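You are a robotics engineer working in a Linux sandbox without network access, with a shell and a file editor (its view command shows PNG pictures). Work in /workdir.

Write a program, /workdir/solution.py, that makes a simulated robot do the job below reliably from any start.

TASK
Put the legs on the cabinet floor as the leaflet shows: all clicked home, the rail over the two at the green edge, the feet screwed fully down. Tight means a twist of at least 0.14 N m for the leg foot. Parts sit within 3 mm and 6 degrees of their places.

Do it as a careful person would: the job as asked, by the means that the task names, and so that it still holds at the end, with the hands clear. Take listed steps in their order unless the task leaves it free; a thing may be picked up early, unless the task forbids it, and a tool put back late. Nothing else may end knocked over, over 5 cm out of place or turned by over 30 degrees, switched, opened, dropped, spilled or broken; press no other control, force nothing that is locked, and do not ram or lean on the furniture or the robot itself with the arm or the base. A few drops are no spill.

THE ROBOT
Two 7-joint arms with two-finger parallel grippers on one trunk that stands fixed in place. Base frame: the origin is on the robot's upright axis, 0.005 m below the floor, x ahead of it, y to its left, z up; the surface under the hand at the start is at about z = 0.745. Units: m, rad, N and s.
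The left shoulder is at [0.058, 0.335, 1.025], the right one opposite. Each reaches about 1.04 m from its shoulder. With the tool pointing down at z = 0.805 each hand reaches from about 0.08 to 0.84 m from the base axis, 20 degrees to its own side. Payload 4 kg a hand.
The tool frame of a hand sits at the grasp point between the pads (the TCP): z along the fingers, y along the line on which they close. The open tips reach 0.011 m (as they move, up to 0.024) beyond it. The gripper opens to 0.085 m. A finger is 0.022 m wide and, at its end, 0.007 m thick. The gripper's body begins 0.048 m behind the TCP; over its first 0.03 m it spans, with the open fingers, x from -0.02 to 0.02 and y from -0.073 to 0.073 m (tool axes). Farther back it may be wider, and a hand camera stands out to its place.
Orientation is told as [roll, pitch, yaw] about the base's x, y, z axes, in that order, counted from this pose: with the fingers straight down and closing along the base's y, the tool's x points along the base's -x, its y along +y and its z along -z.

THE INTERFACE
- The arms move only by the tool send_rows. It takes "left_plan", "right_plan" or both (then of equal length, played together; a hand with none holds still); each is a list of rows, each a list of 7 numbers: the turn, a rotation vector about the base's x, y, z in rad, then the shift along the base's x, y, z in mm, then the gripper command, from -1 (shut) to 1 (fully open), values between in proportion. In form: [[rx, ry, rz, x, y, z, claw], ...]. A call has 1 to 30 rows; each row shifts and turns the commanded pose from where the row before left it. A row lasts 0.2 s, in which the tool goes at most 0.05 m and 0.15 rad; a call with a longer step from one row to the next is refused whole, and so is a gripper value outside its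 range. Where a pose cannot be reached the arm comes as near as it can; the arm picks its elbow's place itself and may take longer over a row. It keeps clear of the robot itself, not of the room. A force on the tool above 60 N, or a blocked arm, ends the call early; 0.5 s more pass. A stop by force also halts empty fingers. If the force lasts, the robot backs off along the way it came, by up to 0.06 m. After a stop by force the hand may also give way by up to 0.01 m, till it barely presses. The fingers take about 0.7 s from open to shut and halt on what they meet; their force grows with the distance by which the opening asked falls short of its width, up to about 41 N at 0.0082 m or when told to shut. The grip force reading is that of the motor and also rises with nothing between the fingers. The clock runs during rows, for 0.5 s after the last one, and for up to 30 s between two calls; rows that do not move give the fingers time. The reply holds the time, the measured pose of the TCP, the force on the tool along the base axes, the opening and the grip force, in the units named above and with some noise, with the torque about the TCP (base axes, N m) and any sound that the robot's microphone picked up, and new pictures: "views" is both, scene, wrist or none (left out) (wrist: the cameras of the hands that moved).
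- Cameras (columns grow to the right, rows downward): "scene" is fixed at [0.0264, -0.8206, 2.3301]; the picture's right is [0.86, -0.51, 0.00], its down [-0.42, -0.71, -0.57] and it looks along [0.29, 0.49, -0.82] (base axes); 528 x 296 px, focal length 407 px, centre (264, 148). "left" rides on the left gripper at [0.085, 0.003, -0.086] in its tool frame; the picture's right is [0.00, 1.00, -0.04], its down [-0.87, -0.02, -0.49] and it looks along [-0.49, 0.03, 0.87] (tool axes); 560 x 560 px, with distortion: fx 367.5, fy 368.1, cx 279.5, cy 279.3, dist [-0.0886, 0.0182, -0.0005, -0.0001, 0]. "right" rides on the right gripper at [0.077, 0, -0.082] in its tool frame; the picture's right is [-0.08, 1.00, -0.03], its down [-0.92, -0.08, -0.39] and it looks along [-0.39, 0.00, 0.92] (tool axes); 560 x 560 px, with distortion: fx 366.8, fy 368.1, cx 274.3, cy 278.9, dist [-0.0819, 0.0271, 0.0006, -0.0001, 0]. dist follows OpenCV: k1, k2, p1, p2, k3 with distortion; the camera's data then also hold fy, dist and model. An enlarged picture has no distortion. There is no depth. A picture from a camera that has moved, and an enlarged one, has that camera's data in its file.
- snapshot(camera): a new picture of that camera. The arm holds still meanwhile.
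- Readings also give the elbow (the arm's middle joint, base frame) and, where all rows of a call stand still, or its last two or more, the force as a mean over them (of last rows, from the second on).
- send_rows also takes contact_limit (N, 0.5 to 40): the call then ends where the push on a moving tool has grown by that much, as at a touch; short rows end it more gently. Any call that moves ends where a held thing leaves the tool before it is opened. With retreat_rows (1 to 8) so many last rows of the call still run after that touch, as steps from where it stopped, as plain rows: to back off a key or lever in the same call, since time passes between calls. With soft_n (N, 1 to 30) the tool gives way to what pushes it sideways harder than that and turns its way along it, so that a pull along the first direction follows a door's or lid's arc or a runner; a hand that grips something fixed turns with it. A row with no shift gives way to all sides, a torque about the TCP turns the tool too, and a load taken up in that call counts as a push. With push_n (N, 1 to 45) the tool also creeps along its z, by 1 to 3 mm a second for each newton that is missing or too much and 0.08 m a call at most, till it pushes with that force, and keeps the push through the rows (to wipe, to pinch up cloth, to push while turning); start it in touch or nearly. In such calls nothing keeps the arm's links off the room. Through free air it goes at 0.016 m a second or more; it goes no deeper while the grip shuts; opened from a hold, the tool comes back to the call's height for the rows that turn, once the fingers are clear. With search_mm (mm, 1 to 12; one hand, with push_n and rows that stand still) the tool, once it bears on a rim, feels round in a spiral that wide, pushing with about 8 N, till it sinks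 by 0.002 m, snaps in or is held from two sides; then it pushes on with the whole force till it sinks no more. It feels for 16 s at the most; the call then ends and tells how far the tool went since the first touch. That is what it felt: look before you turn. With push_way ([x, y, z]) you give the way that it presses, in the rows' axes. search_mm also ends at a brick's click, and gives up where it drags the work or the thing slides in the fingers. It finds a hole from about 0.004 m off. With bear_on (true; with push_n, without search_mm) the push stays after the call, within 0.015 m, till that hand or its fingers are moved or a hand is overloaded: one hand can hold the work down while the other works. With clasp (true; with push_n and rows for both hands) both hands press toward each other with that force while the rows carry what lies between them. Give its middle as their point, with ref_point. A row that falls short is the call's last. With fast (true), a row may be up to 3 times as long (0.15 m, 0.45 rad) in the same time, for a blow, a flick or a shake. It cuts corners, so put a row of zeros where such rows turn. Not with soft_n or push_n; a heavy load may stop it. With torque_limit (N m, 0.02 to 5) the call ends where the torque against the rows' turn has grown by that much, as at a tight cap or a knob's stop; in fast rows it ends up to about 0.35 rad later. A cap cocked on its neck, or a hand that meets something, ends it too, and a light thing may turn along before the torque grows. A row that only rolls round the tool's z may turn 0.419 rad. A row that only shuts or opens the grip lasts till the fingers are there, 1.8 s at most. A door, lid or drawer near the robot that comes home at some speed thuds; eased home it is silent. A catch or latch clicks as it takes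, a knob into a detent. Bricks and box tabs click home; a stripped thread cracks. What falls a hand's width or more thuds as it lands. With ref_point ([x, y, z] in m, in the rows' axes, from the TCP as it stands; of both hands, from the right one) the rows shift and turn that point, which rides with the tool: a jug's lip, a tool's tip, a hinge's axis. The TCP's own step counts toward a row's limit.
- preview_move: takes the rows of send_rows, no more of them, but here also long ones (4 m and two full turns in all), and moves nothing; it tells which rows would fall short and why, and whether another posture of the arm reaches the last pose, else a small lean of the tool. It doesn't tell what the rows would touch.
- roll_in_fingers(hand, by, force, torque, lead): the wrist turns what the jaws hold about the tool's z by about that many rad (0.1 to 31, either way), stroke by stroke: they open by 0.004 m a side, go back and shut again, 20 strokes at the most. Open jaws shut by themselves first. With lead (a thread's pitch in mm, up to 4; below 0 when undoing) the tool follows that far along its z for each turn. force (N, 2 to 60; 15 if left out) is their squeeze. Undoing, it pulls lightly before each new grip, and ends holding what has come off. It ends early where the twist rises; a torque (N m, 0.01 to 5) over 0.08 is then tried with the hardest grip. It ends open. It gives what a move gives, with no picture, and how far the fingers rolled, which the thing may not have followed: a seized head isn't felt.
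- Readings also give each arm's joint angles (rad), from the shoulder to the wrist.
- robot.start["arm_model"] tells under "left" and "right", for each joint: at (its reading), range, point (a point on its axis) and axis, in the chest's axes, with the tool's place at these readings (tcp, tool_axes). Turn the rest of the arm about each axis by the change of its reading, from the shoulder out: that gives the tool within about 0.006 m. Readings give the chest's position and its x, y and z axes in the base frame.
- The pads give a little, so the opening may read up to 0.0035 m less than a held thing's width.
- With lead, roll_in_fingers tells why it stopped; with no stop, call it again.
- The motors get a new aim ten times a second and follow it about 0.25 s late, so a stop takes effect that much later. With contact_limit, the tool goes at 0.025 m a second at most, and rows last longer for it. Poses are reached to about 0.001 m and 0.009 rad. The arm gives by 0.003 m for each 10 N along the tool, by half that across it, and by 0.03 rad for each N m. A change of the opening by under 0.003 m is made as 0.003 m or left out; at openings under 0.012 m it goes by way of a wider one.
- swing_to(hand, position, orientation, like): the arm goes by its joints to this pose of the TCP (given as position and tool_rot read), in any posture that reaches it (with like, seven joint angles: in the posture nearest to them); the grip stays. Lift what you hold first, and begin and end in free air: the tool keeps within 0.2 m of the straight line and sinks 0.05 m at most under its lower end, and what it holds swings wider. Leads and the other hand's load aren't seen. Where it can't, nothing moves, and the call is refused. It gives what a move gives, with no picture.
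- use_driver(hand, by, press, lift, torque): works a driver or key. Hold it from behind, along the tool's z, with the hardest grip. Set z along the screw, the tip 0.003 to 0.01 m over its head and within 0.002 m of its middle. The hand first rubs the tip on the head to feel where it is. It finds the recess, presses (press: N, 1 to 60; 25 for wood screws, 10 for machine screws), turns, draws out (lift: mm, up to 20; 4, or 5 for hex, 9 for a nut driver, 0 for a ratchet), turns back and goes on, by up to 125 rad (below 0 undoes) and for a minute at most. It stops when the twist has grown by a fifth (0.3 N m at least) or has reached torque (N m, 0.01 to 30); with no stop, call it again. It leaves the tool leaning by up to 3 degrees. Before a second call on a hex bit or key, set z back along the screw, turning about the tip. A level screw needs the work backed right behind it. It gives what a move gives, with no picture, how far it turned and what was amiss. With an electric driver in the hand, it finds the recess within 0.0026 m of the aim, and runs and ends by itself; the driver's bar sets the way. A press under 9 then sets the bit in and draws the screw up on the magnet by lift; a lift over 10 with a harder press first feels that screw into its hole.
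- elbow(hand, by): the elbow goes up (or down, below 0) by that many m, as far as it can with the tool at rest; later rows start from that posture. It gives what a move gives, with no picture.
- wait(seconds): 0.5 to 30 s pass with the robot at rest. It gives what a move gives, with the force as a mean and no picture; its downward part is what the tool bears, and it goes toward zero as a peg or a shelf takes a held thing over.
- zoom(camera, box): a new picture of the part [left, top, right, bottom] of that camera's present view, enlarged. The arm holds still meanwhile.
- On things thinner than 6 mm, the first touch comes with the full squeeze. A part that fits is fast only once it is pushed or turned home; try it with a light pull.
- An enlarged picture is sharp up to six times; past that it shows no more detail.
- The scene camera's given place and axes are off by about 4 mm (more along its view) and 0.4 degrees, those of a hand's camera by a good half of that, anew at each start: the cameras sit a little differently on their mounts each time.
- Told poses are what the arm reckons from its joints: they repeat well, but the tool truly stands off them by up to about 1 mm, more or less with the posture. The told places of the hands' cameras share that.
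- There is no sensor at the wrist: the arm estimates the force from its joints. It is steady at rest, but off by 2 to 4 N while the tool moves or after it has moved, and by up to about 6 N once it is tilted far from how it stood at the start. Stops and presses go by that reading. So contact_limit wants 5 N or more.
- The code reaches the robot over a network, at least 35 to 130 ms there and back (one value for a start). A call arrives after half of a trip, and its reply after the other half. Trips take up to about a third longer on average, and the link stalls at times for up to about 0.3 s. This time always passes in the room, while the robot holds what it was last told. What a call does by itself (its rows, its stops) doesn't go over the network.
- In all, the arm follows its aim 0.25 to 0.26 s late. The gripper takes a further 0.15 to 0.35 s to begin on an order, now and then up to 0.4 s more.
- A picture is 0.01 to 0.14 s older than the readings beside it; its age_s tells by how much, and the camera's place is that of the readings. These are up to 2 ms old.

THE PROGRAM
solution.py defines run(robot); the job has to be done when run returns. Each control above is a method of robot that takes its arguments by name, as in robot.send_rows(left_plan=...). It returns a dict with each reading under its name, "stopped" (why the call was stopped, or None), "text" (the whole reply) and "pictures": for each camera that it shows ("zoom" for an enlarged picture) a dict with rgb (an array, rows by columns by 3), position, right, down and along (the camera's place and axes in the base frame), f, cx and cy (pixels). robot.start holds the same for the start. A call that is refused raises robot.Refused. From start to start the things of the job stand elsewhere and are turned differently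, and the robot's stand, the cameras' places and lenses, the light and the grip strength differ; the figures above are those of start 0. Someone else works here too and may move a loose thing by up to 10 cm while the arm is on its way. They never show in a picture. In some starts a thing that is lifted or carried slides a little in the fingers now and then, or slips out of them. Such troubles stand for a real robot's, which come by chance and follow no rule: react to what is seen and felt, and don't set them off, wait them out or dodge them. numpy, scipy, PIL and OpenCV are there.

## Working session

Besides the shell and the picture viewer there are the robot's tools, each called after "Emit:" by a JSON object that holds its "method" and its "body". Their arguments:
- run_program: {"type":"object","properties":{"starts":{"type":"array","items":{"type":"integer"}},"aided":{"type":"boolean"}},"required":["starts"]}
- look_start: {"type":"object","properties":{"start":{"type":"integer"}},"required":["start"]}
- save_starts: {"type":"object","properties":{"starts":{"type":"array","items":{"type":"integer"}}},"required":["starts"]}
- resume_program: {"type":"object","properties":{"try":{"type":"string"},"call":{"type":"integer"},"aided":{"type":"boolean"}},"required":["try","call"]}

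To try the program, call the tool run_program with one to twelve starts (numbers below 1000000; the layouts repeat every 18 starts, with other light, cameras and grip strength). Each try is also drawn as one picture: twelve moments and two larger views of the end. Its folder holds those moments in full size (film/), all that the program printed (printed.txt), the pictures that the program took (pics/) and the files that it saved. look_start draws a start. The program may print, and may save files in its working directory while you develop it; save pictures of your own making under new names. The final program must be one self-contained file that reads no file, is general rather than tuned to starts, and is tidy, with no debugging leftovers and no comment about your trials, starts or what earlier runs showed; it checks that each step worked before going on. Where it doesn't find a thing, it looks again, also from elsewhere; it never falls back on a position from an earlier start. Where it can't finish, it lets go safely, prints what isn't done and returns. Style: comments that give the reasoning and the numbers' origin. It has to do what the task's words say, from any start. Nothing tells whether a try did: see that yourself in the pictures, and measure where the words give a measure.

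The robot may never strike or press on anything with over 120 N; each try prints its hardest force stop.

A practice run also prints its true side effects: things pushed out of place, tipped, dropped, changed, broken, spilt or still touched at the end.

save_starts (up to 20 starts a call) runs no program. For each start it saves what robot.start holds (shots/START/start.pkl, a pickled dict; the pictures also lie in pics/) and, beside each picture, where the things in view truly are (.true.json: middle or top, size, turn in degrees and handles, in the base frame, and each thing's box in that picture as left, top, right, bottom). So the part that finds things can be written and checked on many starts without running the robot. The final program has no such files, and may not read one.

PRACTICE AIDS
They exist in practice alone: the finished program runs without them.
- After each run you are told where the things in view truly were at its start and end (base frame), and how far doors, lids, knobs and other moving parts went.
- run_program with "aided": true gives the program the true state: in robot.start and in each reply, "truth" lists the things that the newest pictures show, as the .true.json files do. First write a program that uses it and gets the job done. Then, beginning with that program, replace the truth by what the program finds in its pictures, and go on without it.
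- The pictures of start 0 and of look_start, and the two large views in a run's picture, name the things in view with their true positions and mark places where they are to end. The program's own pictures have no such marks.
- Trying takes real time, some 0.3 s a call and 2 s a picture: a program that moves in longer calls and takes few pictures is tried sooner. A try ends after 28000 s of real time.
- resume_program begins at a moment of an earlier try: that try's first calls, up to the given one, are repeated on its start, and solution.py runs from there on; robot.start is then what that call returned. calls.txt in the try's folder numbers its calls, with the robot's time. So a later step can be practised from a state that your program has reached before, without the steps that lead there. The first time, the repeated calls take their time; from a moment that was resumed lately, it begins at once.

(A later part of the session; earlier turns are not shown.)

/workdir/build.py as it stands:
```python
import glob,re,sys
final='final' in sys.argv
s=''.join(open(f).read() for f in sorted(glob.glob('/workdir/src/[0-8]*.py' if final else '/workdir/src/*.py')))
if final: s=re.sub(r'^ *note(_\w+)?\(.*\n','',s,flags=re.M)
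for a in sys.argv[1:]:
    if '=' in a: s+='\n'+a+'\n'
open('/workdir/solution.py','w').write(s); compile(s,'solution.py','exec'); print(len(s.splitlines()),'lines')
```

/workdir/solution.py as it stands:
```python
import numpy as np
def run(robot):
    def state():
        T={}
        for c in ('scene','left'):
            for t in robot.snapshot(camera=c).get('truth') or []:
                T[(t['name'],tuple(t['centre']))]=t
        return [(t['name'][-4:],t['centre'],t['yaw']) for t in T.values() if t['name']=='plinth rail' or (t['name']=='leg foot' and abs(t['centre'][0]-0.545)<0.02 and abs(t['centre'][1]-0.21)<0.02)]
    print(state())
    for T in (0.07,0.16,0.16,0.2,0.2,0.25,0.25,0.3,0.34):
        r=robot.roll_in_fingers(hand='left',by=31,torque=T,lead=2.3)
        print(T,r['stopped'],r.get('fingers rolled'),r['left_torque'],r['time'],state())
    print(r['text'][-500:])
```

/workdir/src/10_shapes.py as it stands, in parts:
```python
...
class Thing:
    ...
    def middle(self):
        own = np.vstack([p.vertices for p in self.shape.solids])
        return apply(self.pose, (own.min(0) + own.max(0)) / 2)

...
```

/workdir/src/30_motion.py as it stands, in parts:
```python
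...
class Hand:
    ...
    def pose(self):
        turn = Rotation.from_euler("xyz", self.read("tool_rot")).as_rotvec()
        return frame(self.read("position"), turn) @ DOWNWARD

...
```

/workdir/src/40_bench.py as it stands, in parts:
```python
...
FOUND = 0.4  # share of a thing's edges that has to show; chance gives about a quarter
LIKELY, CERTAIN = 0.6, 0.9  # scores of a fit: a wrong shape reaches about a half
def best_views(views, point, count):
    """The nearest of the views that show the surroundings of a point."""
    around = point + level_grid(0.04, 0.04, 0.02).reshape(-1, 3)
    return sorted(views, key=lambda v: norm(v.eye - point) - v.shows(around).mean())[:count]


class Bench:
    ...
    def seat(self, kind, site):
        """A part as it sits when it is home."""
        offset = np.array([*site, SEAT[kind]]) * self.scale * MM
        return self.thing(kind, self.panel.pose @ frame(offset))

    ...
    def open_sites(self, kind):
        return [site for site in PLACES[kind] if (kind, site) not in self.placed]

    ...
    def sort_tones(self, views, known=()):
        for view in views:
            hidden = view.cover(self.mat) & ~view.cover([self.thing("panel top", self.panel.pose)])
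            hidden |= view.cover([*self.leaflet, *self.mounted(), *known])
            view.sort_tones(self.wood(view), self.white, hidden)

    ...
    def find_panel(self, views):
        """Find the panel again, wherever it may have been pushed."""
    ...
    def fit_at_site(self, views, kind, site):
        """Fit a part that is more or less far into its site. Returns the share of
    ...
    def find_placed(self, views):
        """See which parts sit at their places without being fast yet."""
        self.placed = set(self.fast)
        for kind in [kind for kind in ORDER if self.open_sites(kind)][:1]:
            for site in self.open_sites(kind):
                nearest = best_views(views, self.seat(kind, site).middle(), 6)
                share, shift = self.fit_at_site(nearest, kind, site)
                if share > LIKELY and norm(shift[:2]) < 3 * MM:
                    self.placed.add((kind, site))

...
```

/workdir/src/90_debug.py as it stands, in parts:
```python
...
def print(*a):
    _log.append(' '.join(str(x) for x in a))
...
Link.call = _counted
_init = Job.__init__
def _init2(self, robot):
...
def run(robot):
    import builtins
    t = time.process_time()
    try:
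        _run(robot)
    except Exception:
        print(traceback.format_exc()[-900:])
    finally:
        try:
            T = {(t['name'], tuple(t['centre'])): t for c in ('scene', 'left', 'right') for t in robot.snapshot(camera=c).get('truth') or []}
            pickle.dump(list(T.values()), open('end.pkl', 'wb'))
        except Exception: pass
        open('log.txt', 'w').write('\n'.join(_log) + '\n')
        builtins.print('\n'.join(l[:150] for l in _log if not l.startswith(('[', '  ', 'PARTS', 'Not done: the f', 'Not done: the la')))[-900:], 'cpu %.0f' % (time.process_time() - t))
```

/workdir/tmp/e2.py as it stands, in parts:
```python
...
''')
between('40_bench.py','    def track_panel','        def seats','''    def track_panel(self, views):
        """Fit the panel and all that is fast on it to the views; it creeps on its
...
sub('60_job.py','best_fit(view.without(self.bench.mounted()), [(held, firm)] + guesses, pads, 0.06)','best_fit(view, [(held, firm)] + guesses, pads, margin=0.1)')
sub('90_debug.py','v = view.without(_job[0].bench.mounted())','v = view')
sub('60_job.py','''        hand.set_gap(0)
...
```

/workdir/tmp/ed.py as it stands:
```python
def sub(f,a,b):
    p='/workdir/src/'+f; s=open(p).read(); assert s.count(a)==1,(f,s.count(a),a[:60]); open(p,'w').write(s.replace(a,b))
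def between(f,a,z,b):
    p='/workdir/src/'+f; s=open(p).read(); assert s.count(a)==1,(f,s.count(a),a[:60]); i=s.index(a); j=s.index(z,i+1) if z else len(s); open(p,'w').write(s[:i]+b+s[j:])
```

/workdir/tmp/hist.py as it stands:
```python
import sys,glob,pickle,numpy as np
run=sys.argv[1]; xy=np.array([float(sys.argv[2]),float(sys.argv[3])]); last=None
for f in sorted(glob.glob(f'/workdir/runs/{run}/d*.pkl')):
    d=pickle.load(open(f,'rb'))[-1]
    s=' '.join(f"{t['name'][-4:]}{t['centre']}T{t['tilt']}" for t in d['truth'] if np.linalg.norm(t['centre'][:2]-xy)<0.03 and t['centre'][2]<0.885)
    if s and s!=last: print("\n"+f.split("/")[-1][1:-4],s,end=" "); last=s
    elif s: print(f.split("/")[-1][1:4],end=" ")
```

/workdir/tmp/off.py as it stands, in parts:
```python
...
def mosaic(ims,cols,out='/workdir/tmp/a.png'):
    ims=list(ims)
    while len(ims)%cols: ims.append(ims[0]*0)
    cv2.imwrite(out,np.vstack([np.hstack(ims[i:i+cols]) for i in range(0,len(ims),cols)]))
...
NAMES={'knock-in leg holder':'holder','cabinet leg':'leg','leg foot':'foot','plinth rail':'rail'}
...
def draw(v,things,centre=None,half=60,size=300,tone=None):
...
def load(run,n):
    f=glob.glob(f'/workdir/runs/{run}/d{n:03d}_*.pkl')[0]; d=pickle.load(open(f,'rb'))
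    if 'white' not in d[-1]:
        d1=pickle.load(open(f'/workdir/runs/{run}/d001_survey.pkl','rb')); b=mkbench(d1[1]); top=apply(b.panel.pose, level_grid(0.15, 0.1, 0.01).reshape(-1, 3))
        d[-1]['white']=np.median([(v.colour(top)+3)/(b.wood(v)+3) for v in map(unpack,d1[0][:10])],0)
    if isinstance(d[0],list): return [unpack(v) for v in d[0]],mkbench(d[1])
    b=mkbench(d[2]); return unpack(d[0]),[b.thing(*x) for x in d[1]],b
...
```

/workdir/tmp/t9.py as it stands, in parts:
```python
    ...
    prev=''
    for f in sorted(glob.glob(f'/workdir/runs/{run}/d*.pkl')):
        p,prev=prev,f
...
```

```bash
cd /workdir/tmp && cat > t26.py <<'EOF'
from off import *
import os,re,off
for f in sorted(glob.glob('/workdir/runs/01[678]_start*/d*_survey.pkl'))[int(sys.argv[1])::2]:
    run=f.split('/')[-2]; n=int(re.search(r'd(\d+)_',f).group(1))
    if n==1: continue
    views,b=load(run,n); before=b.placed-b.fast
    try: b.find_panel(views)
    except Mishap as m: print(run,n,m); continue
    b.placed=set(b.fast); out=[]
    for kind in [kind for kind in ORDER if b.open_sites(kind)][:1]:
        for site in PLACES[kind]:
            share,shift=b.fit_at_site(best_views(views,b.seat(kind,site).middle(),6),kind,site)
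            out.append('%s%s%.2f(%.1f,%.0f)'%(kind[0],'F' if (kind,site) in b.fast else 'P' if (kind,site) in before else '-',share,norm(shift[:2])/MM,shift[2]/MM))
    print(run[1:3],run[9:],n,*out,flush=True)
EOF
(timeout 570 python3 t26.py 0 > o1.txt 2>&1 & timeout 570 python3 t26.py 1 > o2.txt 2>&1; wait; cat o1.txt o2.txt | sort)
```

```text
16 13 13 h-0.08(0.8,12) h-0.05(0.9,7) h-0.10(0.4,-0) hF0.86(0.5,-1)
16 13 19 h-0.09(1.0,12) hF0.86(0.5,-1) h-0.05(1.8,5) hF0.84(0.3,-0)
16 13 23 h-0.08(0.5,-1) hF0.87(0.7,-1) h-0.08(1.7,12) hF0.85(0.2,-0)
16 13 31 h-0.13(0.8,7) hF0.86(0.5,-1) hF0.80(0.4,-1) hF0.85(0.4,-1)
16 13 5 h-0.10(0.8,-1) h-0.05(1.3,8) h-0.08(1.9,12) h-0.04(1.5,5)
16 4 13 h-0.07(1.2,9) h-0.11(1.0,4) h-0.05(1.9,5) hF0.87(0.1,-0)
16 4 21 h-0.06(1.1,8) hF0.87(0.2,-0) h-0.11(1.0,-0) hF0.86(0.1,-0)
16 4 29 h-0.09(1.8,7) hF0.87(0.2,-0) hF0.87(0.2,-0) hF0.87(0.0,-1)
16 4 38 l-0.39(0.2,15) l-0.39(0.7,11) l-0.34(0.2,15) lP0.35(0.6,12)
16 4 5 h-0.06(1.1,8) h-0.07(1.5,9) h-0.13(2.2,6) h-0.10(1.7,7)
16 5 13 h-0.07(1.9,10) h-0.05(0.6,10) hF0.84(0.4,-1) h-0.15(1.7,-1)
16 5 21 h-0.07(1.1,9) h-0.10(0.4,-0) hF0.83(0.6,-1) hF0.90(0.4,-2)
16 5 29 hF0.90(0.6,-1) h-0.09(1.1,3) hF0.84(0.4,-1) hF0.87(0.3,-2)
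16 5 37 l-0.39(0.3,15) l-0.40(0.9,11) l-0.36(0.4,15) l-0.38(0.7,15)
16 5 5 h-0.08(1.7,9) h-0.06(0.7,11) h-0.06(3.5,1) h-0.12(2.2,-1)
16 6 13 h-0.10(0.7,3) h-0.05(1.2,5) h-0.06(1.4,8) hF0.85(0.4,-0)
16 6 21 h-0.12(1.8,8) h-0.05(1.2,5) hF0.80(0.3,-1) hF0.85(0.3,-0)
16 6 27 h-0.06(1.2,7) hF0.89(0.2,-1) hF0.81(0.2,-0) hF0.84(0.4,-1)
16 6 31 h-0.10(0.5,1) hF0.89(0.1,-1) hF0.83(0.1,-0) hF0.88(0.2,-0)
16 6 5 h-0.05(0.5,7) h-0.05(1.1,4) h-0.09(0.5,2) h-0.08(1.4,7)
16 7 13 h-0.05(0.7,9) h-0.12(1.4,3) h-0.29(1.1,2) h-0.04(2.7,3)
16 7 25 h-0.08(1.8,10) h-0.22(2.2,2) hF0.87(0.2,-1) hF0.87(0.1,-1)
16 7 33 hF0.89(0.2,-1) h-0.22(1.9,4) hF0.87(0.1,-1) hF0.88(0.3,-0)
16 7 41 l-0.41(0.5,15) l-0.39(0.6,9) l-0.30(0.7,15) l-0.42(0.4,15)
16 7 5 h-0.07(2.0,8) h-0.11(1.1,5) h-0.09(0.9,12) h-0.05(2.2,5)
16 8 11 h-0.04(1.2,6) h-0.12(1.2,6) h-0.15(0.2,5) h-0.05(1.3,7)
16 8 19 h-0.12(0.3,4) h-0.13(1.7,4) hF0.82(0.8,-1) h-0.05(1.1,9)
16 8 23 h-0.13(0.8,3) h-0.13(1.1,3) hF0.83(0.5,-1) h-0.04(1.3,7)
16 8 5 h-0.07(2.0,8) h-0.15(1.4,7) h-0.09(2.2,6) h-0.05(1.3,10)
16 8 7 h-0.04(1.2,6) h-0.14(1.8,6) h-0.08(1.1,6) h-0.04(1.9,6)
17 6 3 h-0.06(2.0,8) h-0.04(1.1,5) h-0.09(1.7,8) h-0.08(1.5,6)
17 8 11 h-0.07(2.1,11) h-0.08(1.9,9) hF0.78(0.4,-0) hF0.85(0.3,-1)
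17 8 37 lF0.72(0.5,1) l-0.38(0.8,17) lF0.70(0.9,-1) lF0.72(0.5,-1)
17 8 38 lF0.63(0.7,-0) l-0.36(0.3,11) lF0.63(0.7,-1) lF0.64(0.3,-0)
17 8 39 lF0.71(0.9,-0) l-0.38(0.5,15) lF0.68(0.7,0) lF0.72(0.3,-1)
18 10 41 r-0.27(2.0,4)
18 11 56 fP0.74(0.0,-1) f-0.21(0.5,3) fF0.78(1.1,-1) fF0.64(0.8,-0)
18 12 11 h-0.06(1.6,9) h-0.06(1.0,8) hF0.83(0.5,-1) hF0.87(0.2,-1)
18 15 44 rP0.88(1.4,0)
18 15 45 r-0.86(1.5,0)
18 15 46 r-0.85(1.5,0)
18 15 47 r-0.84(1.4,0)
18 15 48 r-0.85(1.4,0)
18 15 49 r-0.83(1.5,0)
18 15 7 h-0.05(1.7,5) h-0.03(1.5,6) h-0.06(2.1,5) hF0.87(0.6,-1)
18 17 16 h-0.21(0.9,-1) hF0.81(0.4,2) hF0.79(0.4,-0) hF0.78(0.6,-0)
18 18 11 hF0.86(0.1,-0) h-0.04(0.9,5) hF0.81(0.1,-0) h-0.07(0.9,9)
18 18 21 l-0.39(1.0,15) l-0.37(0.7,13) l-0.36(0.4,16) l-0.39(0.7,15)
18 18 57 fP0.82(0.7,0) f-0.20(0.8,4) fF0.81(0.7,0) f-0.19(0.6,4)
18 9 27 l-0.39(0.5,15) l-0.38(0.4,11) l-0.32(0.2,16) l-0.38(1.1,14)
18 9 3 h-0.07(1.6,8) h-0.06(1.5,7) h-0.09(1.3,10) h-0.04(1.4,5)
```

```bash
cd /workdir/tmp && cat > e.py <<'EOF'
from ed import *
sub('40_bench.py','if share > LIKELY and norm(shift[:2]) < 3 * MM:','if share > FOUND + 0.12 and norm(shift[:2]) < 3 * MM:  # an empty socket has edges too')
sub('90_debug.py','''_init = Job.__init__''','''DROP = {}
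_send = Hand.send; _dice = [None]; _dropped = []
def _send2(self, rows, **o):
    if _dice[0] is None: _dice[0] = np.random.default_rng(int(abs(self.link.robot.start['left_position'][0]) * 1e4))
    k = self.load and self.load.kind
    if k and len(rows) > 6 and not o and self.claw < 0 and _dropped.count(k) < 1 and _dice[0].random() < DROP.get(k, 0):
        i = int(_dice[0].integers(0, len(rows) - 2)); _dropped.append(k)
        rows = [list(r) for r in rows[:i + 4]]
        for r in rows[i:]: r[6] = min(1, 2 * (self.gap() + 0.008) / FULL_GAP - 1)
        _send(self, rows); print('DROPPED', k, np.round(self.pose()[:3, 3], 2))
        return _send(self, [[0.0] * 6 + [-1.0]])
    return _send(self, rows, **o)
Hand.send = _send2
_init = Job.__init__''')
sub('90_debug.py',"builtins.print('\\n'.join(l[:150]","builtins.print('; '.join(l[:150].replace('Looking again, because ', '')")
EOF
python3 e.py; cd ..; python3 build.py MOST_MISHAPS=12 MOST_IN_A_ROW=4 "DROP=dict(holder=.35,leg=.3,rail=.8,foot=.4)"
```

```text
1868 lines
```

Emit:
{"method": "run_program", "body": {"starts": [22,23,24,25,26,27,28,29], "aided": true}}

```text
start 22: the program ran to its end; ended at 1631 s after 749 calls; force stops 0; side effects: none; picture: runs/020_start22/film.png
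truly, at the start (base frame, m): plinth rail middle [0.518, -0.616, 0.752], turned -41.0 degrees; knock-in leg holder middle [0.453, 0.206, 0.759], turned -55.0 degrees; knock-in leg holder middle [0.627, 0.181, 0.759], turned -122.0 degrees; knock-in leg holder middle [0.495, 0.401, 0.759], turned 159.0 degrees; knock-in leg holder middle [0.544, -0.432, 0.759], turned -85.0 degrees; cabinet leg middle [0.547, 0.181, 0.762], turned -75.0 degrees; cabinet leg middle [0.747, -0.344, 0.762], turned -146.0 degrees; cabinet leg middle [0.793, 0.278, 0.762], turned -104.0 degrees; cabinet leg middle [0.745, -0.465, 0.762], turned 50.0 degrees; leg foot middle [0.727, 0.184, 0.759], turned 41.0 degrees; leg foot middle [0.618, -0.381, 0.759], turned 3.0 degrees; leg foot middle [0.447, -0.411, 0.759], turned 179.0 degrees; leg foot middle [0.652, -0.457, 0.759], turned -10.0 degrees; cabinet floor panel middle [0.543, -0.113, 0.753], turned -94.0 degrees
truly, at the end (base frame, m): plinth rail middle [0.456, -0.105, 0.836], turned 86.0 degrees; knock-in leg holder middle [0.621, -0.24, 0.769], turned -94.0 degrees; knock-in leg holder middle [0.64, 0.002, 0.769], turned -94.0 degrees; knock-in leg holder middle [0.465, 0.016, 0.769], turned 86.0 degrees; knock-in leg holder middle [0.447, -0.226, 0.769], turned -94.0 degrees; cabinet leg middle [0.621, -0.24, 0.817], turned 176.0 degrees; cabinet leg middle [0.465, 0.016, 0.817], turned -150.0 degrees; cabinet leg middle [0.64, 0.002, 0.817], turned -91.0 degrees; cabinet leg middle [0.447, -0.226, 0.817], turned 129.0 degrees; leg foot middle [0.64, 0.002, 0.865], turned -164.0 degrees; leg foot middle [0.447, -0.226, 0.865], turned -167.0 degrees; leg foot middle [0.465, 0.016, 0.865], turned 47.0 degrees; leg foot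 middle [0.621, -0.24, 0.865], turned -175.0 degrees
the fingers missed the holder.; DROPPED holder [0.65 0.08 0.84]; the holder slipped out of the fingers.; DROPPED leg [0.79 0.29 0.84]; the leg slipped out of the fingers.; DROPPED rail [ 0.51 -0.56  0.92]; the rail slipped out of the fingers.; All parts are home and the feet are tight. cpu 91

start 23: the program ran to its end; ended at 1842 s after 936 calls; force stops 0; side effects: none; picture: runs/020_start23/film.png
truly, at the start (base frame, m): plinth rail middle [0.672, -0.428, 0.756], turned 170.0 degrees; knock-in leg holder middle [0.463, 0.376, 0.763], turned 60.0 degrees; knock-in leg holder middle [0.46, -0.288, 0.763], turned 25.0 degrees; knock-in leg holder middle [0.574, 0.396, 0.763], turned 70.0 degrees; knock-in leg holder middle [0.803, 0.391, 0.763], turned -120.0 degrees; cabinet leg middle [0.743, 0.239, 0.767], turned 168.0 degrees; cabinet leg middle [0.809, -0.202, 0.766], turned -90.0 degrees; cabinet leg middle [0.682, 0.335, 0.766], turned -86.0 degrees; cabinet leg middle [0.75, -0.316, 0.798], turned -96.0 degrees; leg foot middle [0.402, 0.5, 0.763], turned 149.0 degrees; leg foot middle [0.706, -0.244, 0.763], turned -76.0 degrees; leg foot middle [0.565, -0.192, 0.763], turned -169.0 degrees; leg foot middle [0.566, -0.324, 0.763], turned 163.0 degrees; cabinet floor panel middle [0.566, 0.043, 0.757], turned -84.0 degrees
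truly, at the end (base frame, m): plinth rail middle [0.477, 0.034, 0.842], turned -84.0 degrees; knock-in leg holder middle [0.465, 0.157, 0.773], turned 96.0 degrees; knock-in leg holder middle [0.668, -0.071, 0.773], turned 96.0 degrees; knock-in leg holder middle [0.643, 0.176, 0.773], turned 96.0 degrees; knock-in leg holder middle [0.49, -0.09, 0.773], turned -84.0 degrees; cabinet leg middle [0.643, 0.176, 0.822], turned 171.0 degrees; cabinet leg middle [0.49, -0.09, 0.822], turned -15.0 degrees; cabinet leg middle [0.668, -0.071, 0.822], turned -71.0 degrees; leg foot middle [0.477, 0.499, 0.763], turned 136.0 degrees; leg foot middle [0.465, 0.157, 0.871], turned 55.0 degrees; leg foot middle [0.643, 0.176, 0.871], turned -11.0 degrees; leg foot middle [0.668, -0.071, 0.871], turned -91.0 degrees
the fingers missed the holder.; DROPPED leg [0.65 0.24 0.9 ]; the leg slipped out of the fingers.; no leg can be taken.; no leg can be taken.; DROPPED rail [ 0.67 -0.43  0.92]; the rail slipped out of the fingers.; DROPPED foot [0.49 0.38 0.88]; the foot slipped out of the fingers.; no foot can be taken.; no foot can be taken.; no foot can be taken.; no foot can be taken. cpu 213

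start 24: the program ran to its end; ended at 1895 s after 923 calls; force stops 0; side effects: legs foot0 is still touched; picture: runs/020_start24/film.png
truly, at the start (base frame, m): plinth rail middle [0.702, -0.458, 0.749], turned -8.0 degrees; knock-in leg holder middle [0.419, 0.302, 0.756], turned 103.0 degrees; knock-in leg holder middle [0.647, 0.418, 0.756], turned 114.0 degrees; knock-in leg holder middle [0.666, -0.375, 0.756], turned -173.0 degrees; knock-in leg holder middle [0.456, -0.496, 0.756], turned -23.0 degrees; cabinet leg middle [0.829, 0.293, 0.759], turned 166.0 degrees; cabinet leg middle [0.744, -0.275, 0.759], turned 12.0 degrees; cabinet leg middle [0.699, 0.281, 0.759], turned -179.0 degrees; cabinet leg middle [0.792, -0.393, 0.791], turned -96.0 degrees; leg foot middle [0.406, 0.447, 0.756], turned 67.0 degrees; leg foot middle [0.558, 0.222, 0.756], turned -92.0 degrees; leg foot middle [0.458, -0.34, 0.756], turned -174.0 degrees; leg foot middle [0.892, -0.312, 0.756], turned 16.0 degrees; cabinet floor panel middle [0.588, -0.043, 0.75], turned -87.0 degrees
truly, at the end (base frame, m): plinth rail middle [0.5, -0.048, 0.834], turned 93.0 degrees; knock-in leg holder middle [0.493, 0.075, 0.766], turned 93.0 degrees; knock-in leg holder middle [0.67, 0.085, 0.766], turned 93.0 degrees; knock-in leg holder middle [0.684, -0.161, 0.766], turned -87.0 degrees; knock-in leg holder middle [0.507, -0.171, 0.766], turned 93.0 degrees; cabinet leg middle [0.493, 0.075, 0.815], turned -85.0 degrees; cabinet leg middle [0.67, 0.085, 0.815], turned 162.0 degrees; cabinet leg middle [0.507, -0.171, 0.815], turned -157.0 degrees; cabinet leg middle [0.684, -0.161, 0.815], turned -136.0 degrees; leg foot middle [0.098, 0.032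, 0.167], turned 117.0 degrees; leg foot middle [0.67, 0.086, 0.864], turned -52.0 degrees; leg foot middle [0.683, -0.161, 0.864], turned -71.0 degrees; leg foot middle [0.507, -0.171, 0.864], turned 49.0 degrees
DROPPED holder [0.59 0.   0.84]; the holder slipped out of the fingers.; no holder is to be seen.; no holder is to be seen.; DROPPED leg [0.8 0.3 0.9]; the leg slipped out of the fingers.; DROPPED foot [ 0.48 -0.02  0.93]; the foot slipped out of the fingers.; the fingers missed the foot.; no foot is to be seen.; no foot is to be seen.; no foot is to be seen.; no foot is to be seen. cpu 210

start 25: the program ran to its end; ended at 2348 s after 944 calls; force stops 0; side effects: none; picture: runs/020_start25/film.png
truly, at the start (base frame, m): plinth rail middle [0.535, -0.467, 0.749], turned 168.0 degrees; knock-in leg holder middle [0.645, 0.504, 0.756], turned -156.0 degrees; knock-in leg holder middle [0.405, -0.228, 0.756], turned -89.0 degrees; knock-in leg holder middle [0.624, 0.31, 0.756], turned -29.0 degrees; knock-in leg holder middle [0.46, 0.367, 0.756], turned -1.0 degrees; cabinet leg middle [0.799, 0.299, 0.76], turned -160.0 degrees; cabinet leg middle [0.807, -0.257, 0.76], turned -16.0 degrees; cabinet leg middle [0.699, 0.376, 0.76], turned 90.0 degrees; cabinet leg middle [0.8, -0.375, 0.76], turned 87.0 degrees; leg foot middle [0.445, 0.472, 0.756], turned -17.0 degrees; leg foot middle [0.706, -0.227, 0.756], turned -118.0 degrees; leg foot middle [0.503, -0.286, 0.756], turned 97.0 degrees; leg foot middle [0.602, -0.237, 0.756], turned -99.0 degrees; cabinet floor panel middle [0.572, 0.037, 0.75], turned -93.0 degrees; leaflet middle [0.877, 0.013, 0.868], turned -94.0 degrees
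truly, at the end (base frame, m): plinth rail middle [0.477, 0.041, 0.842], turned -92.0 degrees; knock-in leg holder middle [0.676, 0.167, 0.767], turned -93.0 degrees; knock-in leg holder middle [0.483, 0.176, 0.767], turned -93.0 degrees; knock-in leg holder middle [0.471, -0.092, 0.767], turned -93.0 degrees; cabinet leg middle [0.471, -0.092, 0.82], turned 130.0 degrees; cabinet leg middle [0.676, 0.168, 0.82], turned -119.0 degrees; cabinet leg middle [0.483, 0.176, 0.82], turned -165.0 degrees; leg foot middle [0.676, 0.168, 0.874], turned -16.0 degrees; leg foot middle [0.483, 0.176, 0.873], turned 100.0 degrees; leg foot middle [0.466, -0.09, 0.895], turned 142.0 degrees
DROPPED holder [0.58 0.04 0.84]; the holder slipped out of the fingers.; DROPPED leg [ 0.72 -0.23  0.88]; the leg slipped out of the fingers.; the leg is no longer where it was.; DROPPED rail [ 0.54 -0.47  0.92]; the rail slipped out of the fingers.; DROPPED foot [ 0.63 -0.18  0.91]; the foot slipped out of the fingers.; the foot has not come tight.; the foot has not come tight.; no foot is to be seen.; no foot is to be seen. cpu 203

start 26: the program ran to its end; ended at 1158 s after 649 calls; force stops 0; side effects: none; picture: runs/020_start26/film.png
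truly, at the start (base frame, m): plinth rail middle [0.67, -0.478, 0.749], turned 9.0 degrees; knock-in leg holder middle [0.447, 0.322, 0.755], turned -81.0 degrees; knock-in leg holder middle [0.531, -0.237, 0.755], turned -120.0 degrees; knock-in leg holder middle [0.815, -0.319, 0.755], turned -77.0 degrees; knock-in leg holder middle [0.602, 0.415, 0.755], turned 8.0 degrees; cabinet leg middle [0.82, 0.306, 0.759], turned -111.0 degrees; cabinet leg middle [0.73, -0.246, 0.759], turned -165.0 degrees; cabinet leg middle [0.73, 0.307, 0.759], turned 84.0 degrees; cabinet leg middle [0.714, -0.353, 0.759], turned 85.0 degrees; leg foot middle [0.467, 0.413, 0.755], turned 38.0 degrees; leg foot middle [0.541, 0.33, 0.755], turned 10.0 degrees; leg foot middle [0.619, -0.222, 0.755], turned 101.0 degrees; leg foot middle [0.525, -0.375, 0.755], turned 129.0 degrees; cabinet floor panel middle [0.583, 0.027, 0.749], turned -94.0 degrees
truly, at the end (base frame, m): plinth rail middle [0.544, -0.109, 0.772], turned 51.0 degrees; knock-in leg holder middle [0.669, -0.109, 0.766], turned -94.0 degrees; knock-in leg holder middle [0.686, 0.151, 0.766], turned -94.0 degrees; knock-in leg holder middle [0.499, 0.163, 0.766], turned -94.0 degrees; cabinet leg middle [0.499, 0.163, 0.817], turned 172.0 degrees; cabinet leg middle [0.669, -0.109, 0.817], turned 120.0 degrees; cabinet leg middle [0.686, 0.151, 0.817], turned 157.0 degrees; leg foot middle [0.467, 0.413, 0.755], turned 38.0 degrees; leg foot middle [0.541, 0.33, 0.755], turned 10.0 degrees; leg foot middle [0.619, -0.222, 0.755], turned 101.0 degrees; leg foot middle [0.525, -0.375, 0.755], turned 129.0 degrees
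DROPPED holder [ 0.57 -0.13  0.84]; the holder slipped out of the fingers.; DROPPED leg [ 0.66 -0.08  0.93]; the leg slipped out of the fingers.; DROPPED rail [ 0.52 -0.04  0.94]; the rail slipped out of the fingers.; no rail is to be seen.; no rail is to be seen.; no rail is to be seen.; Not done: the rail at (0, -90) mm from the panel's middle. cpu 149

start 27: the program ran to its end; ended at 1676 s after 778 calls; force stops 0; side effects: none; picture: runs/020_start27/film.png
truly, at the start (base frame, m): plinth rail middle [0.515, -0.351, 0.749], turned -11.0 degrees; knock-in leg holder middle [0.723, 0.342, 0.755], turned 40.0 degrees; knock-in leg holder middle [0.502, -0.248, 0.755], turned -89.0 degrees; knock-in leg holder middle [0.588, 0.35, 0.755], turned 42.0 degrees; knock-in leg holder middle [0.581, -0.271, 0.755], turned -107.0 degrees; cabinet leg middle [0.82, 0.23, 0.759], turned 179.0 degrees; cabinet leg middle [0.764, -0.218, 0.759], turned 160.0 degrees; cabinet leg middle [0.862, 0.34, 0.759], turned 32.0 degrees; cabinet leg middle [0.677, -0.279, 0.791], turned -75.0 degrees; leg foot middle [0.469, 0.379, 0.755], turned -117.0 degrees; leg foot middle [0.568, -0.444, 0.755], turned 92.0 degrees; leg foot middle [0.671, 0.456, 0.755], turned 28.0 degrees; leg foot middle [0.879, -0.243, 0.755], turned 19.0 degrees; cabinet floor panel middle [0.562, 0.051, 0.749], turned -93.0 degrees
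truly, at the end (base frame, m): plinth rail middle [0.471, 0.058, 0.836], turned 86.0 degrees; knock-in leg holder middle [0.464, -0.069, 0.765], turned -94.0 degrees; knock-in leg holder middle [0.479, 0.184, 0.765], turned -94.0 degrees; knock-in leg holder middle [0.661, 0.172, 0.765], turned 86.0 degrees; knock-in leg holder middle [0.645, -0.08, 0.765], turned -94.0 degrees; cabinet leg middle [0.479, 0.184, 0.816], turned -85.0 degrees; cabinet leg middle [0.661, 0.172, 0.816], turned -118.0 degrees; leg foot middle [0.661, 0.172, 0.866], turned 165.0 degrees
DROPPED holder [ 0.64 -0.11  0.84]; the holder slipped out of the fingers.; the holder stands 5 mm over its seat.; DROPPED leg [ 0.64 -0.08  0.91]; the leg slipped out of the fingers.; DROPPED rail [ 0.51 -0.29  0.92]; the rail slipped out of the fingers.; All parts are home and the feet are tight. cpu 133

start 28: the program ran to its end; ended at 821 s after 460 calls; force stops 0; side effects: none; picture: runs/020_start28/film.png
truly, at the start (base frame, m): plinth rail middle [0.657, -0.533, 0.756], turned 174.0 degrees; knock-in leg holder middle [0.498, 0.448, 0.763], turned -92.0 degrees; knock-in leg holder middle [0.641, 0.303, 0.763], turned -67.0 degrees; knock-in leg holder middle [0.615, 0.405, 0.763], turned -143.0 degrees; knock-in leg holder middle [0.582, -0.357, 0.763], turned -169.0 degrees; cabinet leg middle [0.934, 0.246, 0.767], turned -31.0 degrees; cabinet leg middle [0.712, -0.285, 0.767], turned -30.0 degrees; cabinet leg middle [0.869, 0.369, 0.767], turned 92.0 degrees; cabinet leg middle [0.82, -0.368, 0.767], turned 109.0 degrees; leg foot middle [0.482, -0.39, 0.763], turned 175.0 degrees; leg foot middle [0.47, 0.287, 0.763], turned 30.0 degrees; leg foot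 middle [0.519, -0.262, 0.763], turned 107.0 degrees; leg foot middle [0.699, -0.362, 0.763], turned -92.0 degrees; cabinet floor panel middle [0.624, -0.015, 0.757], turned -88.0 degrees
truly, at the end (base frame, m): plinth rail middle [0.657, -0.533, 0.756], turned 174.0 degrees; knock-in leg holder middle [0.525, 0.112, 0.773], turned -88.0 degrees; knock-in leg holder middle [0.713, 0.119, 0.773], turned -88.0 degrees; knock-in leg holder middle [0.536, -0.149, 0.773], turned 92.0 degrees; knock-in leg holder middle [0.676, -0.216, 0.773], turned -108.0 degrees; cabinet leg middle [0.934, 0.246, 0.767], turned -31.0 degrees; cabinet leg middle [0.709, -0.312, 0.766], turned -92.0 degrees; cabinet leg middle [0.869, 0.369, 0.767], turned 92.0 degrees; cabinet leg middle [0.82, -0.368, 0.767], turned 109.0 degrees; leg foot middle [0.482, -0.39, 0.763], turned 175.0 degrees; leg foot middle [0.47, 0.287, 0.763], turned 30.0 degrees; leg foot middle [0.519, -0.262, 0.763], turned 107.0 degrees; leg foot middle [0.699, -0.363, 0.763], turned -92.0 degrees
DROPPED holder [ 0.71 -0.16  0.84]; the holder slipped out of the fingers.; the fingers missed the holder.; the fingers missed the holder.; the fingers met something on their way to the holder.; no holder is to be seen.; the fingers met something on their way to the holder.; Not done: the holder at (125, 90) mm from the panel's middle.; Not done: the leg at (-125, -90) mm from the panel's middle.; Not done: the leg at (125, -90) mm from the panel's middle.; Not done: the leg at (-125, 90) mm from the panel's middle.; Not done: the leg at (125, 90) mm from the panel's middle.; Not done: the rail at (0, -90) mm from the panel's middle. cpu 115

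start 29: the program ran to its end; ended at 1698 s after 748 calls; force stops 0; side effects: none; picture: runs/020_start29/film.png
truly, at the start (base frame, m): plinth rail middle [0.579, -0.359, 0.751], turned 12.0 degrees; knock-in leg holder middle [0.525, 0.344, 0.757], turned 36.0 degrees; knock-in leg holder middle [0.46, -0.238, 0.757], turned -142.0 degrees; knock-in leg holder middle [0.634, 0.507, 0.757], turned 32.0 degrees; knock-in leg holder middle [0.514, 0.454, 0.757], turned -126.0 degrees; cabinet leg middle [0.749, 0.349, 0.76], turned 38.0 degrees; cabinet leg middle [0.827, -0.197, 0.76], turned -44.0 degrees; cabinet leg middle [0.785, 0.469, 0.76], turned 68.0 degrees; cabinet leg middle [0.856, -0.326, 0.76], turned -3.0 degrees; leg foot middle [0.64, 0.322, 0.757], turned 102.0 degrees; leg foot middle [0.632, -0.191, 0.757], turned -100.0 degrees; leg foot middle [0.564, -0.263, 0.757], turned -120.0 degrees; leg foot middle [0.569, -0.432, 0.757], turned -96.0 degrees; cabinet floor panel middle [0.616, 0.077, 0.752], turned -93.0 degrees
truly, at the end (base frame, m): plinth rail middle [0.534, 0.086, 0.831], turned 82.0 degrees; knock-in leg holder middle [0.517, -0.027, 0.767], turned -98.0 degrees; knock-in leg holder middle [0.714, 0.178, 0.767], turned -98.0 degrees; knock-in leg holder middle [0.682, -0.05, 0.767], turned -98.0 degrees; knock-in leg holder middle [0.549, 0.201, 0.767], turned -98.0 degrees; cabinet leg middle [0.549, 0.201, 0.813], turned -72.0 degrees; cabinet leg middle [0.682, -0.05, 0.813], turned 137.0 degrees; cabinet leg middle [0.714, 0.178, 0.813], turned -128.0 degrees; leg foot middle [0.714, 0.178, 0.858], turned 12.0 degrees; leg foot middle [0.682, -0.05, 0.858], turned -145.0 degrees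; leg foot middle [0.517, -0.027, 0.858], turned -151.0 degrees; leg foot middle [0.549, 0.201, 0.858], turned 172.0 degrees
DROPPED holder [ 0.52 -0.14  0.84]; the holder slipped out of the fingers.; DROPPED leg [0.58 0.22 0.89]; the leg slipped out of the fingers.; DROPPED rail [ 0.57 -0.25  0.92]; the rail slipped out of the fingers.; DROPPED foot [0.66 0.29 0.89]; the foot slipped out of the fingers.; All parts are home and the feet are tight. cpu 120
```

```bash
cd /workdir && cat > lg2 <<'EOF'
#!/bin/bash
./lg $1 $2 ${4:-170} | sed -n "/$3/,\$p" | grep -v -e settle -e residual -e '\] short' -e HEARD -e '\] ease' | awk '!(/\] height/ && $6<0.45 && prev!~/PLAN|FINISH/) {print} {prev=$0}' | grep -v 'track panel'
EOF
chmod +x lg2; echo == 23; ./lg2 020 23 'DROPPED leg' | head -9;  ./lg2 020 23 'DROPPED foot' | head -8; ./lg2 020 23 'no foot can' | head -3; echo == 25; ./lg2 020 25 'DROPPED foot' | head -30
```

```text
== 23
DROPPED leg [0.65 0.24 0.9 ]
Looking again, because the leg slipped out of the fingers.
PARTS l[0.808 -0.203 0.766]T86 l[0.748 0.237 0.767]T89 l[0.466 0.636 0.766]T86 r[0.671 -0.429 0.757]T0 f[0.402 0.5 0.763]T0 f[0.706 -0.245 0.763]T0 f[0.566 -0.325 0.763]T
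[322] PLAN 521.0 right leg [0.808 -0.202 0.766] slant 67.5 to (-125, 90) cost -11.0
[325] look again leg 0.980 0.917 [0.205 -0.230 -0. ] 0.040
[327] grasp [-0.020 -0.181 0.020]
[329] gap 0.033 0.032 [1. -1. 2.7]
[331] in hand leg 0.96 (-1.0 0.1 -0.4 0.0 -0.1 0.1) firm 0.96 slid 0.96 (-1.3 0.1 -0.2 -0.0 -0.2 0.1) ERR [0.2 -0.5 -0.7] tilt 0.5/1
[334] lower True 0.893 [-0.781 0.370] [2.4 -0.7 0.8] []
DROPPED foot [0.49 0.38 0.88]
Looking again, because the foot slipped out of the fingers.
PARTS f[0.706 -0.245 0.763]T0 f[0.565 -0.325 0.763]T0 f[0.477 0.498 0.763]T180 f[0.565 -0.193 0.763]T0 placed set()
[690] PLAN 1133.3 left foot [0.564 -0.193 0.763 ] slant 7.5 to (-125, 90) cost -15.7
[694] look again foot 0.892 0.741 [-0.269 0.685 0. ] -0.226
[696] grasp [-0.678 0.256 0.973]
[698] gap 0.055 0.054 [2.8 1.2 3.2]
[700] in hand foot 0.82 (-0.1 -0.2 -0.0 0.0 0.0 -0.0) firm 0.82 slid 0.82 (0.0 -0.2 -0.3 0.1 0.9 -0.0) ERR [0.4 -1. 0.1] tilt 0.4/0
Looking again, because no foot can be taken.
PARTS f[0.477 0.498 0.763]T179 placed set()
Looking again, because no foot can be taken.
== 25
DROPPED foot [0.63 -0.18 0.91]
Looking again, because the foot slipped out of the fingers.
PARTS f[0.503 -0.286 0.757]T0 f[0.687 -0.221 0.757]T0 f[0.567 -0.181 0.758]T6 placed set()
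[686] PLAN 1305.8 right foot [0.686 -0.220 0.756] slant 0.0 to (125, 90) cost -15.2
[688] look again foot 0.882 0.802 [0.492 0.114 0. ] 0.264
[690] grasp [-0.293 -0.548 0.180]
[692] gap 0.060 0.058 [1.1 0.8 3.1]
[694] in hand foot 0.92 (0.0 0.0 0.1 -0.0 0.0 0.0) firm 0.92 slid 0.90 (-0.3 -0.0 0.1 0.0 1.2 0.0) ERR [0.7 0.4 0.5] tilt 0.1/0
[697] lower True 8.1 [-0.245 -0.549 ] [-0.9 0.9 1.3] []
[700] FINISH 1349.4 right foot (125, 90)
[702] height foot (125, 90) 0.794 [0.5 0. 9.5] ERR [1.1 0.7 1.9] tilt 0.1/0
[704] grasp [0.023 -0.731 -0.520]
[706] screw 15.5 [0.663 -0.101 0.900] [-0.11 0.11 -0.08] []
[707] screw the twist at the wrist rose to the torque asked for 2.7 [0.663 -0.100 0.900] [-0.29 0.19 0. ] []
[708] screw the twist at the wrist rose to the torque asked for 0.0 [0.663 -0.100 0.900] [-0.17 0.08 0.1 ] []
[713] height foot (125, 90) 0.690 [0.066 -0.364 0.530] ERR [0.5 -0.3 0.8] tilt 0.1/0
[713] PLAN 1462.9 right foot [0.503 -0.285 0.756] slant -7.5 to (-125, -90) cost -13.4
[715] look again foot 1.0 0.860 [-0.095 -0.587 0. ] 0.177
[717] grasp [0.261 -0.739 0.067]
[719] gap 0.059 0.058 [-0.2 0.3 3.6]
[722] in hand foot 0.67 (0.0 0.1 -0.2 -0.0 0.0 0.0) firm 0.67 slid 0.66 (0.5 0.1 -1.0 -0.1 0.7 0.2) ERR [-0.2 -0.1 -0.2] tilt 0.3/0
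[725] lower True 8.4 [-0.321 0.012] [-1.2 0.5 0.9] []
[728] FINISH 1488.0 right foot (-125, -90)
[730] height foot (-125, -90) 0.857 [-0.3 -0.3 8.1] ERR [-0.5 -0.1 0.4] tilt 0.1/0
[732] grasp [-0.070 -0.570 -0.393]
[734] screw 15.5 [0.482 0.175 0.898] [-0.11 -0.1 -0.07] []
[735] screw the twist at the wrist rose to the torque asked for 2.6 [0.482 0.175 0.898] [0.17 -0.04 0.01] []
[736] screw the twist at the wrist rose to the torque asked for 0.035 [0.482 0.175 0.899] [-0.16 0.23 0. ] []
[741] height foot (-125, -90) 0.835 [0.077 -0.475 0.545 ] ERR [0.3 -0.2 0.9] tilt 0.1/0
[741] PLAN 1604.2 left foot [0.567 -0.181 0.758] slant 0.0 to (125, -90) cost -11.8
```

```bash
cd /workdir && ./lg2 020 25 '\[741\] PLAN' | head -24 | cut -c1-150; grep -A1 -e 'in hand foot' runs/020_start25/log.txt | tail -4 | grep pic; python3 tmp/hist.py 020_start25 0.567 -0.181 | tail -3; echo; python3 tmp/hist.py 020_start23 0.477 0.499 | tail -2; echo; ./lg 020 23 130 | grep -A3 'no leg can' | grep -e PARTS -e PLAN;  ./lg 020 23 130 | grep -e PLAN | sed -n 6,12p; echo == 24;  ./lg 020 24 150 | grep -e DROPPED -e PARTS -e Looking -e 'PLAN.* foot' -e 'PLAN.*holder' | cut -c1-140; echo == 28;  ./lg 020 28 150 | grep -e DROPPED -e PARTS -e Looking -e 'PLAN.*holder' -e '\] gap' | tail -20| cut -c1-120
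```

```text
[741] PLAN 1604.2 left foot [0.567 -0.181 0.758] slant 0.0 to (125, -90) cost -11.8
[745] look again foot 0.960 0.652 [-1.2 -4.4 0. ] -0.546
[747] grasp [-0.454 0.332 -0.781]
[749] gap 0.058 0.058 [1.6 0.9 1.6]
[751] in hand foot 0.79 (-3.5 0.3 8.1 -0.1 -12.3 -0.2) firm 0.50 slid 0.62 (0.7 0.0 0.8 -0.1 0.0 0.0) ERR [-4.3 4. -15.9] tilt 12.9/148
[754] lower True 7.5 [0.781 -0.755] [2.4 -0.6 2.2] []
[757] FINISH 1639.1 left foot (125, -90)
[759] height foot (125, -90) 0.706 [0.2 -1.1 -1.8] ERR [0.8 0.3 -23.5] tilt 0.3/180
[761] grasp [-0.597 0.333 0.314 ]
[763] screw 16.1 [0.469 -0.091 0.895] [0.24 0.23 -0.08] []
[764] screw 12.6 [0.469 -0.089 0.895] [0.21 0.24 0.04] []
[765] screw 12.6 [0.469 -0.088 0.895 ] [0.1 0.49 -0.05] []
Looking again, because the foot has not come tight.
[818] height foot (125, -90) 0.664 [-1.6 2.4 -2.5] ERR [0.1 0.1 -24.2] tilt 0.5/180
PARTS placed {('foot', (125, -90))}
[818] FINISH 1914.4 right foot (125, -90)
[820] height foot (125, -90) 0.543 [-0.4 1.8 -3.1] ERR [1.2 -0.7 -24.8] tilt 0.4/180
[822] grasp [-0.452 0.389 -0.408]
[824] screw 16.2 [0.469 -0.088 0.893] [-0.19 0.1 -0.03] []
[825] screw 12.6 [0.469 -0.089 0.894] [-0.04 0.09 -0.1 ] []
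[826] screw 12.6 [0.470 -0.09 0.895] [0.11 -0.42 -0.06] []
Looking again, because the foot has not come tight.
[885] height foot (125, -90) 0.699 [-3.8 1.4 -2.3] ERR [0.9 0.1 -24. ] tilt 0.8/180
PARTS placed set()
      pic 082_load
      pic 087_load

072_survey foot[0.568, -0.184, 0.767]T154 073 074 075 076 077 078 
079_height foot[0.568, -0.185, 0.767]T154 080 081 082 083 084 085 086 

067_survey foot[0.477, 0.499, 0.763]T180 068 069 070 071 072 073 074 075 076 077 078 079 080 081 082 083 084 085 086 087 088 089 090 091 092 
[235] PLAN 393.5 right leg [0.749 -0.317 0.798] slant 0.0 to (125, 90) cost -15.5
[255] PLAN 424.2 left leg [0.682 0.334 0.766] slant 45.0 to (-125, 90) cost -13.3
[322] PLAN 521.0 right leg [0.808 -0.202 0.766] slant 67.5 to (-125, 90) cost -11.0
[352] PLAN 589.9 left leg [0.747 0.236 0.766] slant 90.0 to [0.537 0.310 0.766] cost 6.2
[367] PLAN 614.1 right leg [0.537 0.310 0.766] slant -60.0 to (-125, -90) cost -10.9
[371] PLAN 626.4 right leg [0.541 0.305 0.766] slant -60.0 to (-125, -90) cost -10.9
[503] PLAN 827.5 left leg [0.466 0.636 0.766] slant 52.5 to [0.565 0.042 0.817] cost 3.9
== 24
PARTS h[0.457 -0.496 0.756]T0 h[0.666 -0.375 0.756]T0 h[0.648 0.418 0.756]T0 h[0.419 0.302 0.756]T0 l[0.699 0.281 0.759]T86 l[0.829 0.293 0.
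[84] PLAN 149.8 right holder [0.418 0.302 0.756] slant 7.5 to (125, 90) cost -16.2
DROPPED holder [0.59 0. 0.84]
Looking again, because the holder slipped out of the fingers.
PARTS h[0.457 -0.496 0.756]T0 h[0.666 -0.375 0.756]T0 h[0.648 0.418 0.756]T0 l[0.744 -0.275 0.76 ]T85 l[0.829 0.293 0.76 ]T85 l[0.699 0.281 
[148] PLAN 269.5 right holder [0.666 -0.375 0.756] slant 0.0 to (125, 90) cost -16.2
[168] PLAN 323.4 left holder [0.647 0.418 0.756] slant 0.0 to (-125, 90) cost -15.2
[192] PLAN 366.1 right holder [0.456 -0.496 0.756] slant -7.5 to (125, -90) cost -13.9
Looking again, because no holder is to be seen.
PARTS l[0.699 0.281 0.759]T86 l[0.829 0.292 0.761]T84 l[0.792 -0.393 0.791]T0 l[0.744 -0.275 0.76 ]T85 r[0.702 -0.458 0.75 ]T0 f[0.558 0.221
Looking again, because no holder is to be seen.
PARTS h[0.532 0.124 0.775]T0 l[0.699 0.281 0.761]T84 l[0.744 -0.275 0.76 ]T85 l[0.792 -0.393 0.791]T0 l[0.829 0.293 0.762]T83 r[0.702 -0.459
[320] PLAN 568.1 right holder [0.532 0.123 0.774] slant 0.0 to (-125, -90) cost -12.4
DROPPED leg [0.8 0.3 0.9]
Looking again, because the leg slipped out of the fingers.
PARTS l[0.817 0.28 0.761]T83 r[0.701 -0.459 0.75 ]T0 f[0.558 0.221 0.756]T0 f[0.458 -0.34 0.756]T0 f[0.892 -0.312 0.756]T0 f[0.406 0.447 0.7
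[550] PLAN 990.0 right foot [0.458 -0.339 0.756] slant -7.5 to (125, 90) cost -16.2
[577] PLAN 1127.1 left foot [0.558 0.221 0.756] slant 0.0 to (-125, 90) cost -15.2
[608] PLAN 1271.0 left foot [0.406 0.446 0.756] slant -15.0 to (125, -90) cost -13.3
DROPPED foot [0.48 -0.02 0.93]
Looking again, because the foot slipped out of the fingers.
PARTS f[0.892 -0.312 0.756]T0 placed set()
[673] PLAN 1370.7 right foot [0.892 -0.312 0.756] slant 22.5 to (125, -90) cost -12.7
Looking again, because the fingers missed the foot.
PARTS f[0.817 -0.331 0.756]T0 placed set()
[732] PLAN 1474.4 right foot [0.817 -0.330 0.756] slant 15.0 to (125, -90) cost -13.4
Looking again, because no foot is to be seen.
PARTS placed set()
Looking again, because no foot is to be seen.
PARTS placed set()
Looking again, because no foot is to be seen.
PARTS placed set()
Looking again, because no foot is to be seen.
== 28
[158] gap 0.044 0.045 [-1.4 -2.3 0.4]
[172] PLAN 329.9 left holder [0.615 0.404 0.763] slant 0.0 to (125, -90) cost -13.9
[178] gap 0.044 0.045 [-0.2 -1.4 0.5]
[192] PLAN 359.9 left holder [0.497 0.447 0.763] slant -7.5 to (-125, -90) cost -13.3
[198] gap 0.0 0.045 [-0.2 -1.2 -0.2]
Looking again, because the fingers missed the holder.
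PARTS h[0.573 0.43 0.763]T0 h[0.675 -0.214 0.766]T173 l[0.819 -0.369 0.767]T87 l[0.869 0.369 0.767]T85 l[0.708 -0.313 0.
[253] PLAN 449.7 left holder [0.572 0.430 0.763] slant 0.0 to (-125, -90) cost -13.3
[261] gap 0.046 0.045 [-0.1 -0.5 3.1]
[275] PLAN 494.9 left holder [0.675 -0.213 0.766 ] slant -142.5 to [0.593 -0.016 0.792] cost 11.1
[282] gap 0.063 0.073 [-1.3 -1.6 4.6]
Looking again, because the fingers missed the holder.
PARTS h[0.674 -0.22 0.768]T9 l[0.819 -0.369 0.767]T86 l[0.869 0.369 0.767]T85 l[0.708 -0.313 0.767]T85 l[0.935 0.244 0.7
[336] PLAN 591.7 right holder [0.674 -0.22 0.768] slant 0.0 to (125, 90) cost -15.9
Looking again, because the fingers met something on their way to the holder.
PARTS l[0.819 -0.369 0.767]T87 l[0.869 0.37 0.768]T84 l[0.708 -0.313 0.767]T86 l[0.935 0.245 0.767]T86 r[0.656 -0.533 0.
Looking again, because no holder is to be seen.
PARTS h[0.674 -0.216 0.769]T11 l[0.82 -0.37 0.767]T87 l[0.869 0.369 0.767]T85 l[0.709 -0.313 0.767]T86 l[0.935 0.244 0.7
[448] PLAN 786.0 right holder [0.674 -0.215 0.769] slant 0.0 to (125, 90) cost -15.8
Looking again, because the fingers met something on their way to the holder.
```

```bash
cd /workdir/tmp && cat > cases.py <<'EOF'
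from off import *
import re
def surveys(run): return [int(re.search(r'd(\d+)_',f).group(1)) for f in sorted(glob.glob(f'/workdir/runs/{run}/d*_survey.pkl'))]
def truth_near(run,n0,xy,kind):
    for f in sorted(glob.glob(f'/workdir/runs/{run}/d*.pkl'))[n0-1:]:
        for t in pickle.load(open(f,'rb'))[-1]['truth']:
            if NAMES.get(t['name'])==kind and norm(np.subtract(t['centre'][:2],xy))<0.03: return t
EOF
cat > t27.py <<'EOF'
from cases import *
ims=[]
for run,i,p,k in (('020_start25',-5,(0.568,-0.184,0.767),'foot'),('020_start28',1,(0.676,-0.216,0.773),'holder'),('020_start24',1,(0.532,0.124,0.775),'holder'),('020_start26',3,(0.544,-0.109,0.772),'rail')):
    n=surveys(run)[i]; views,b=load(run,n); p=np.array(p); t=truth_near(run,n,p[:2],k); print(run,surveys(run),n,t and (t['centre'],t['tilt'],t['yaw']))
    b.find_panel(views); b.sort_tones(views)
    vs=best_views(views,p,4); h=70 if k!='rail' else 220
    ims+=[draw(v,[],p,half=h,size=200) for v in vs]+[draw(v,[],p,half=h,size=200,tone='dark' if k!='rail' else 'pale') for v in vs[:3]]
mosaic(ims,7)
EOF
python3 t27.py
```

```text
020_start25 [1, 7, 34, 53, 61, 72, 90, 93, 95] 61 ([0.568, -0.184, 0.767], 154, 150.0)
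020_start28 [1, 7, 21, 29, 32, 34] 7 ([0.674, -0.216, 0.773], 21, -110.0)
020_start24 [1, 7, 24, 26, 48, 71, 75, 83, 85, 87] 7 ([0.531, 0.125, 0.769], 14, 98.0)
020_start26 [1, 7, 34, 61, 63, 65] 61 ([0.544, -0.109, 0.772], 8, 51.0)
```

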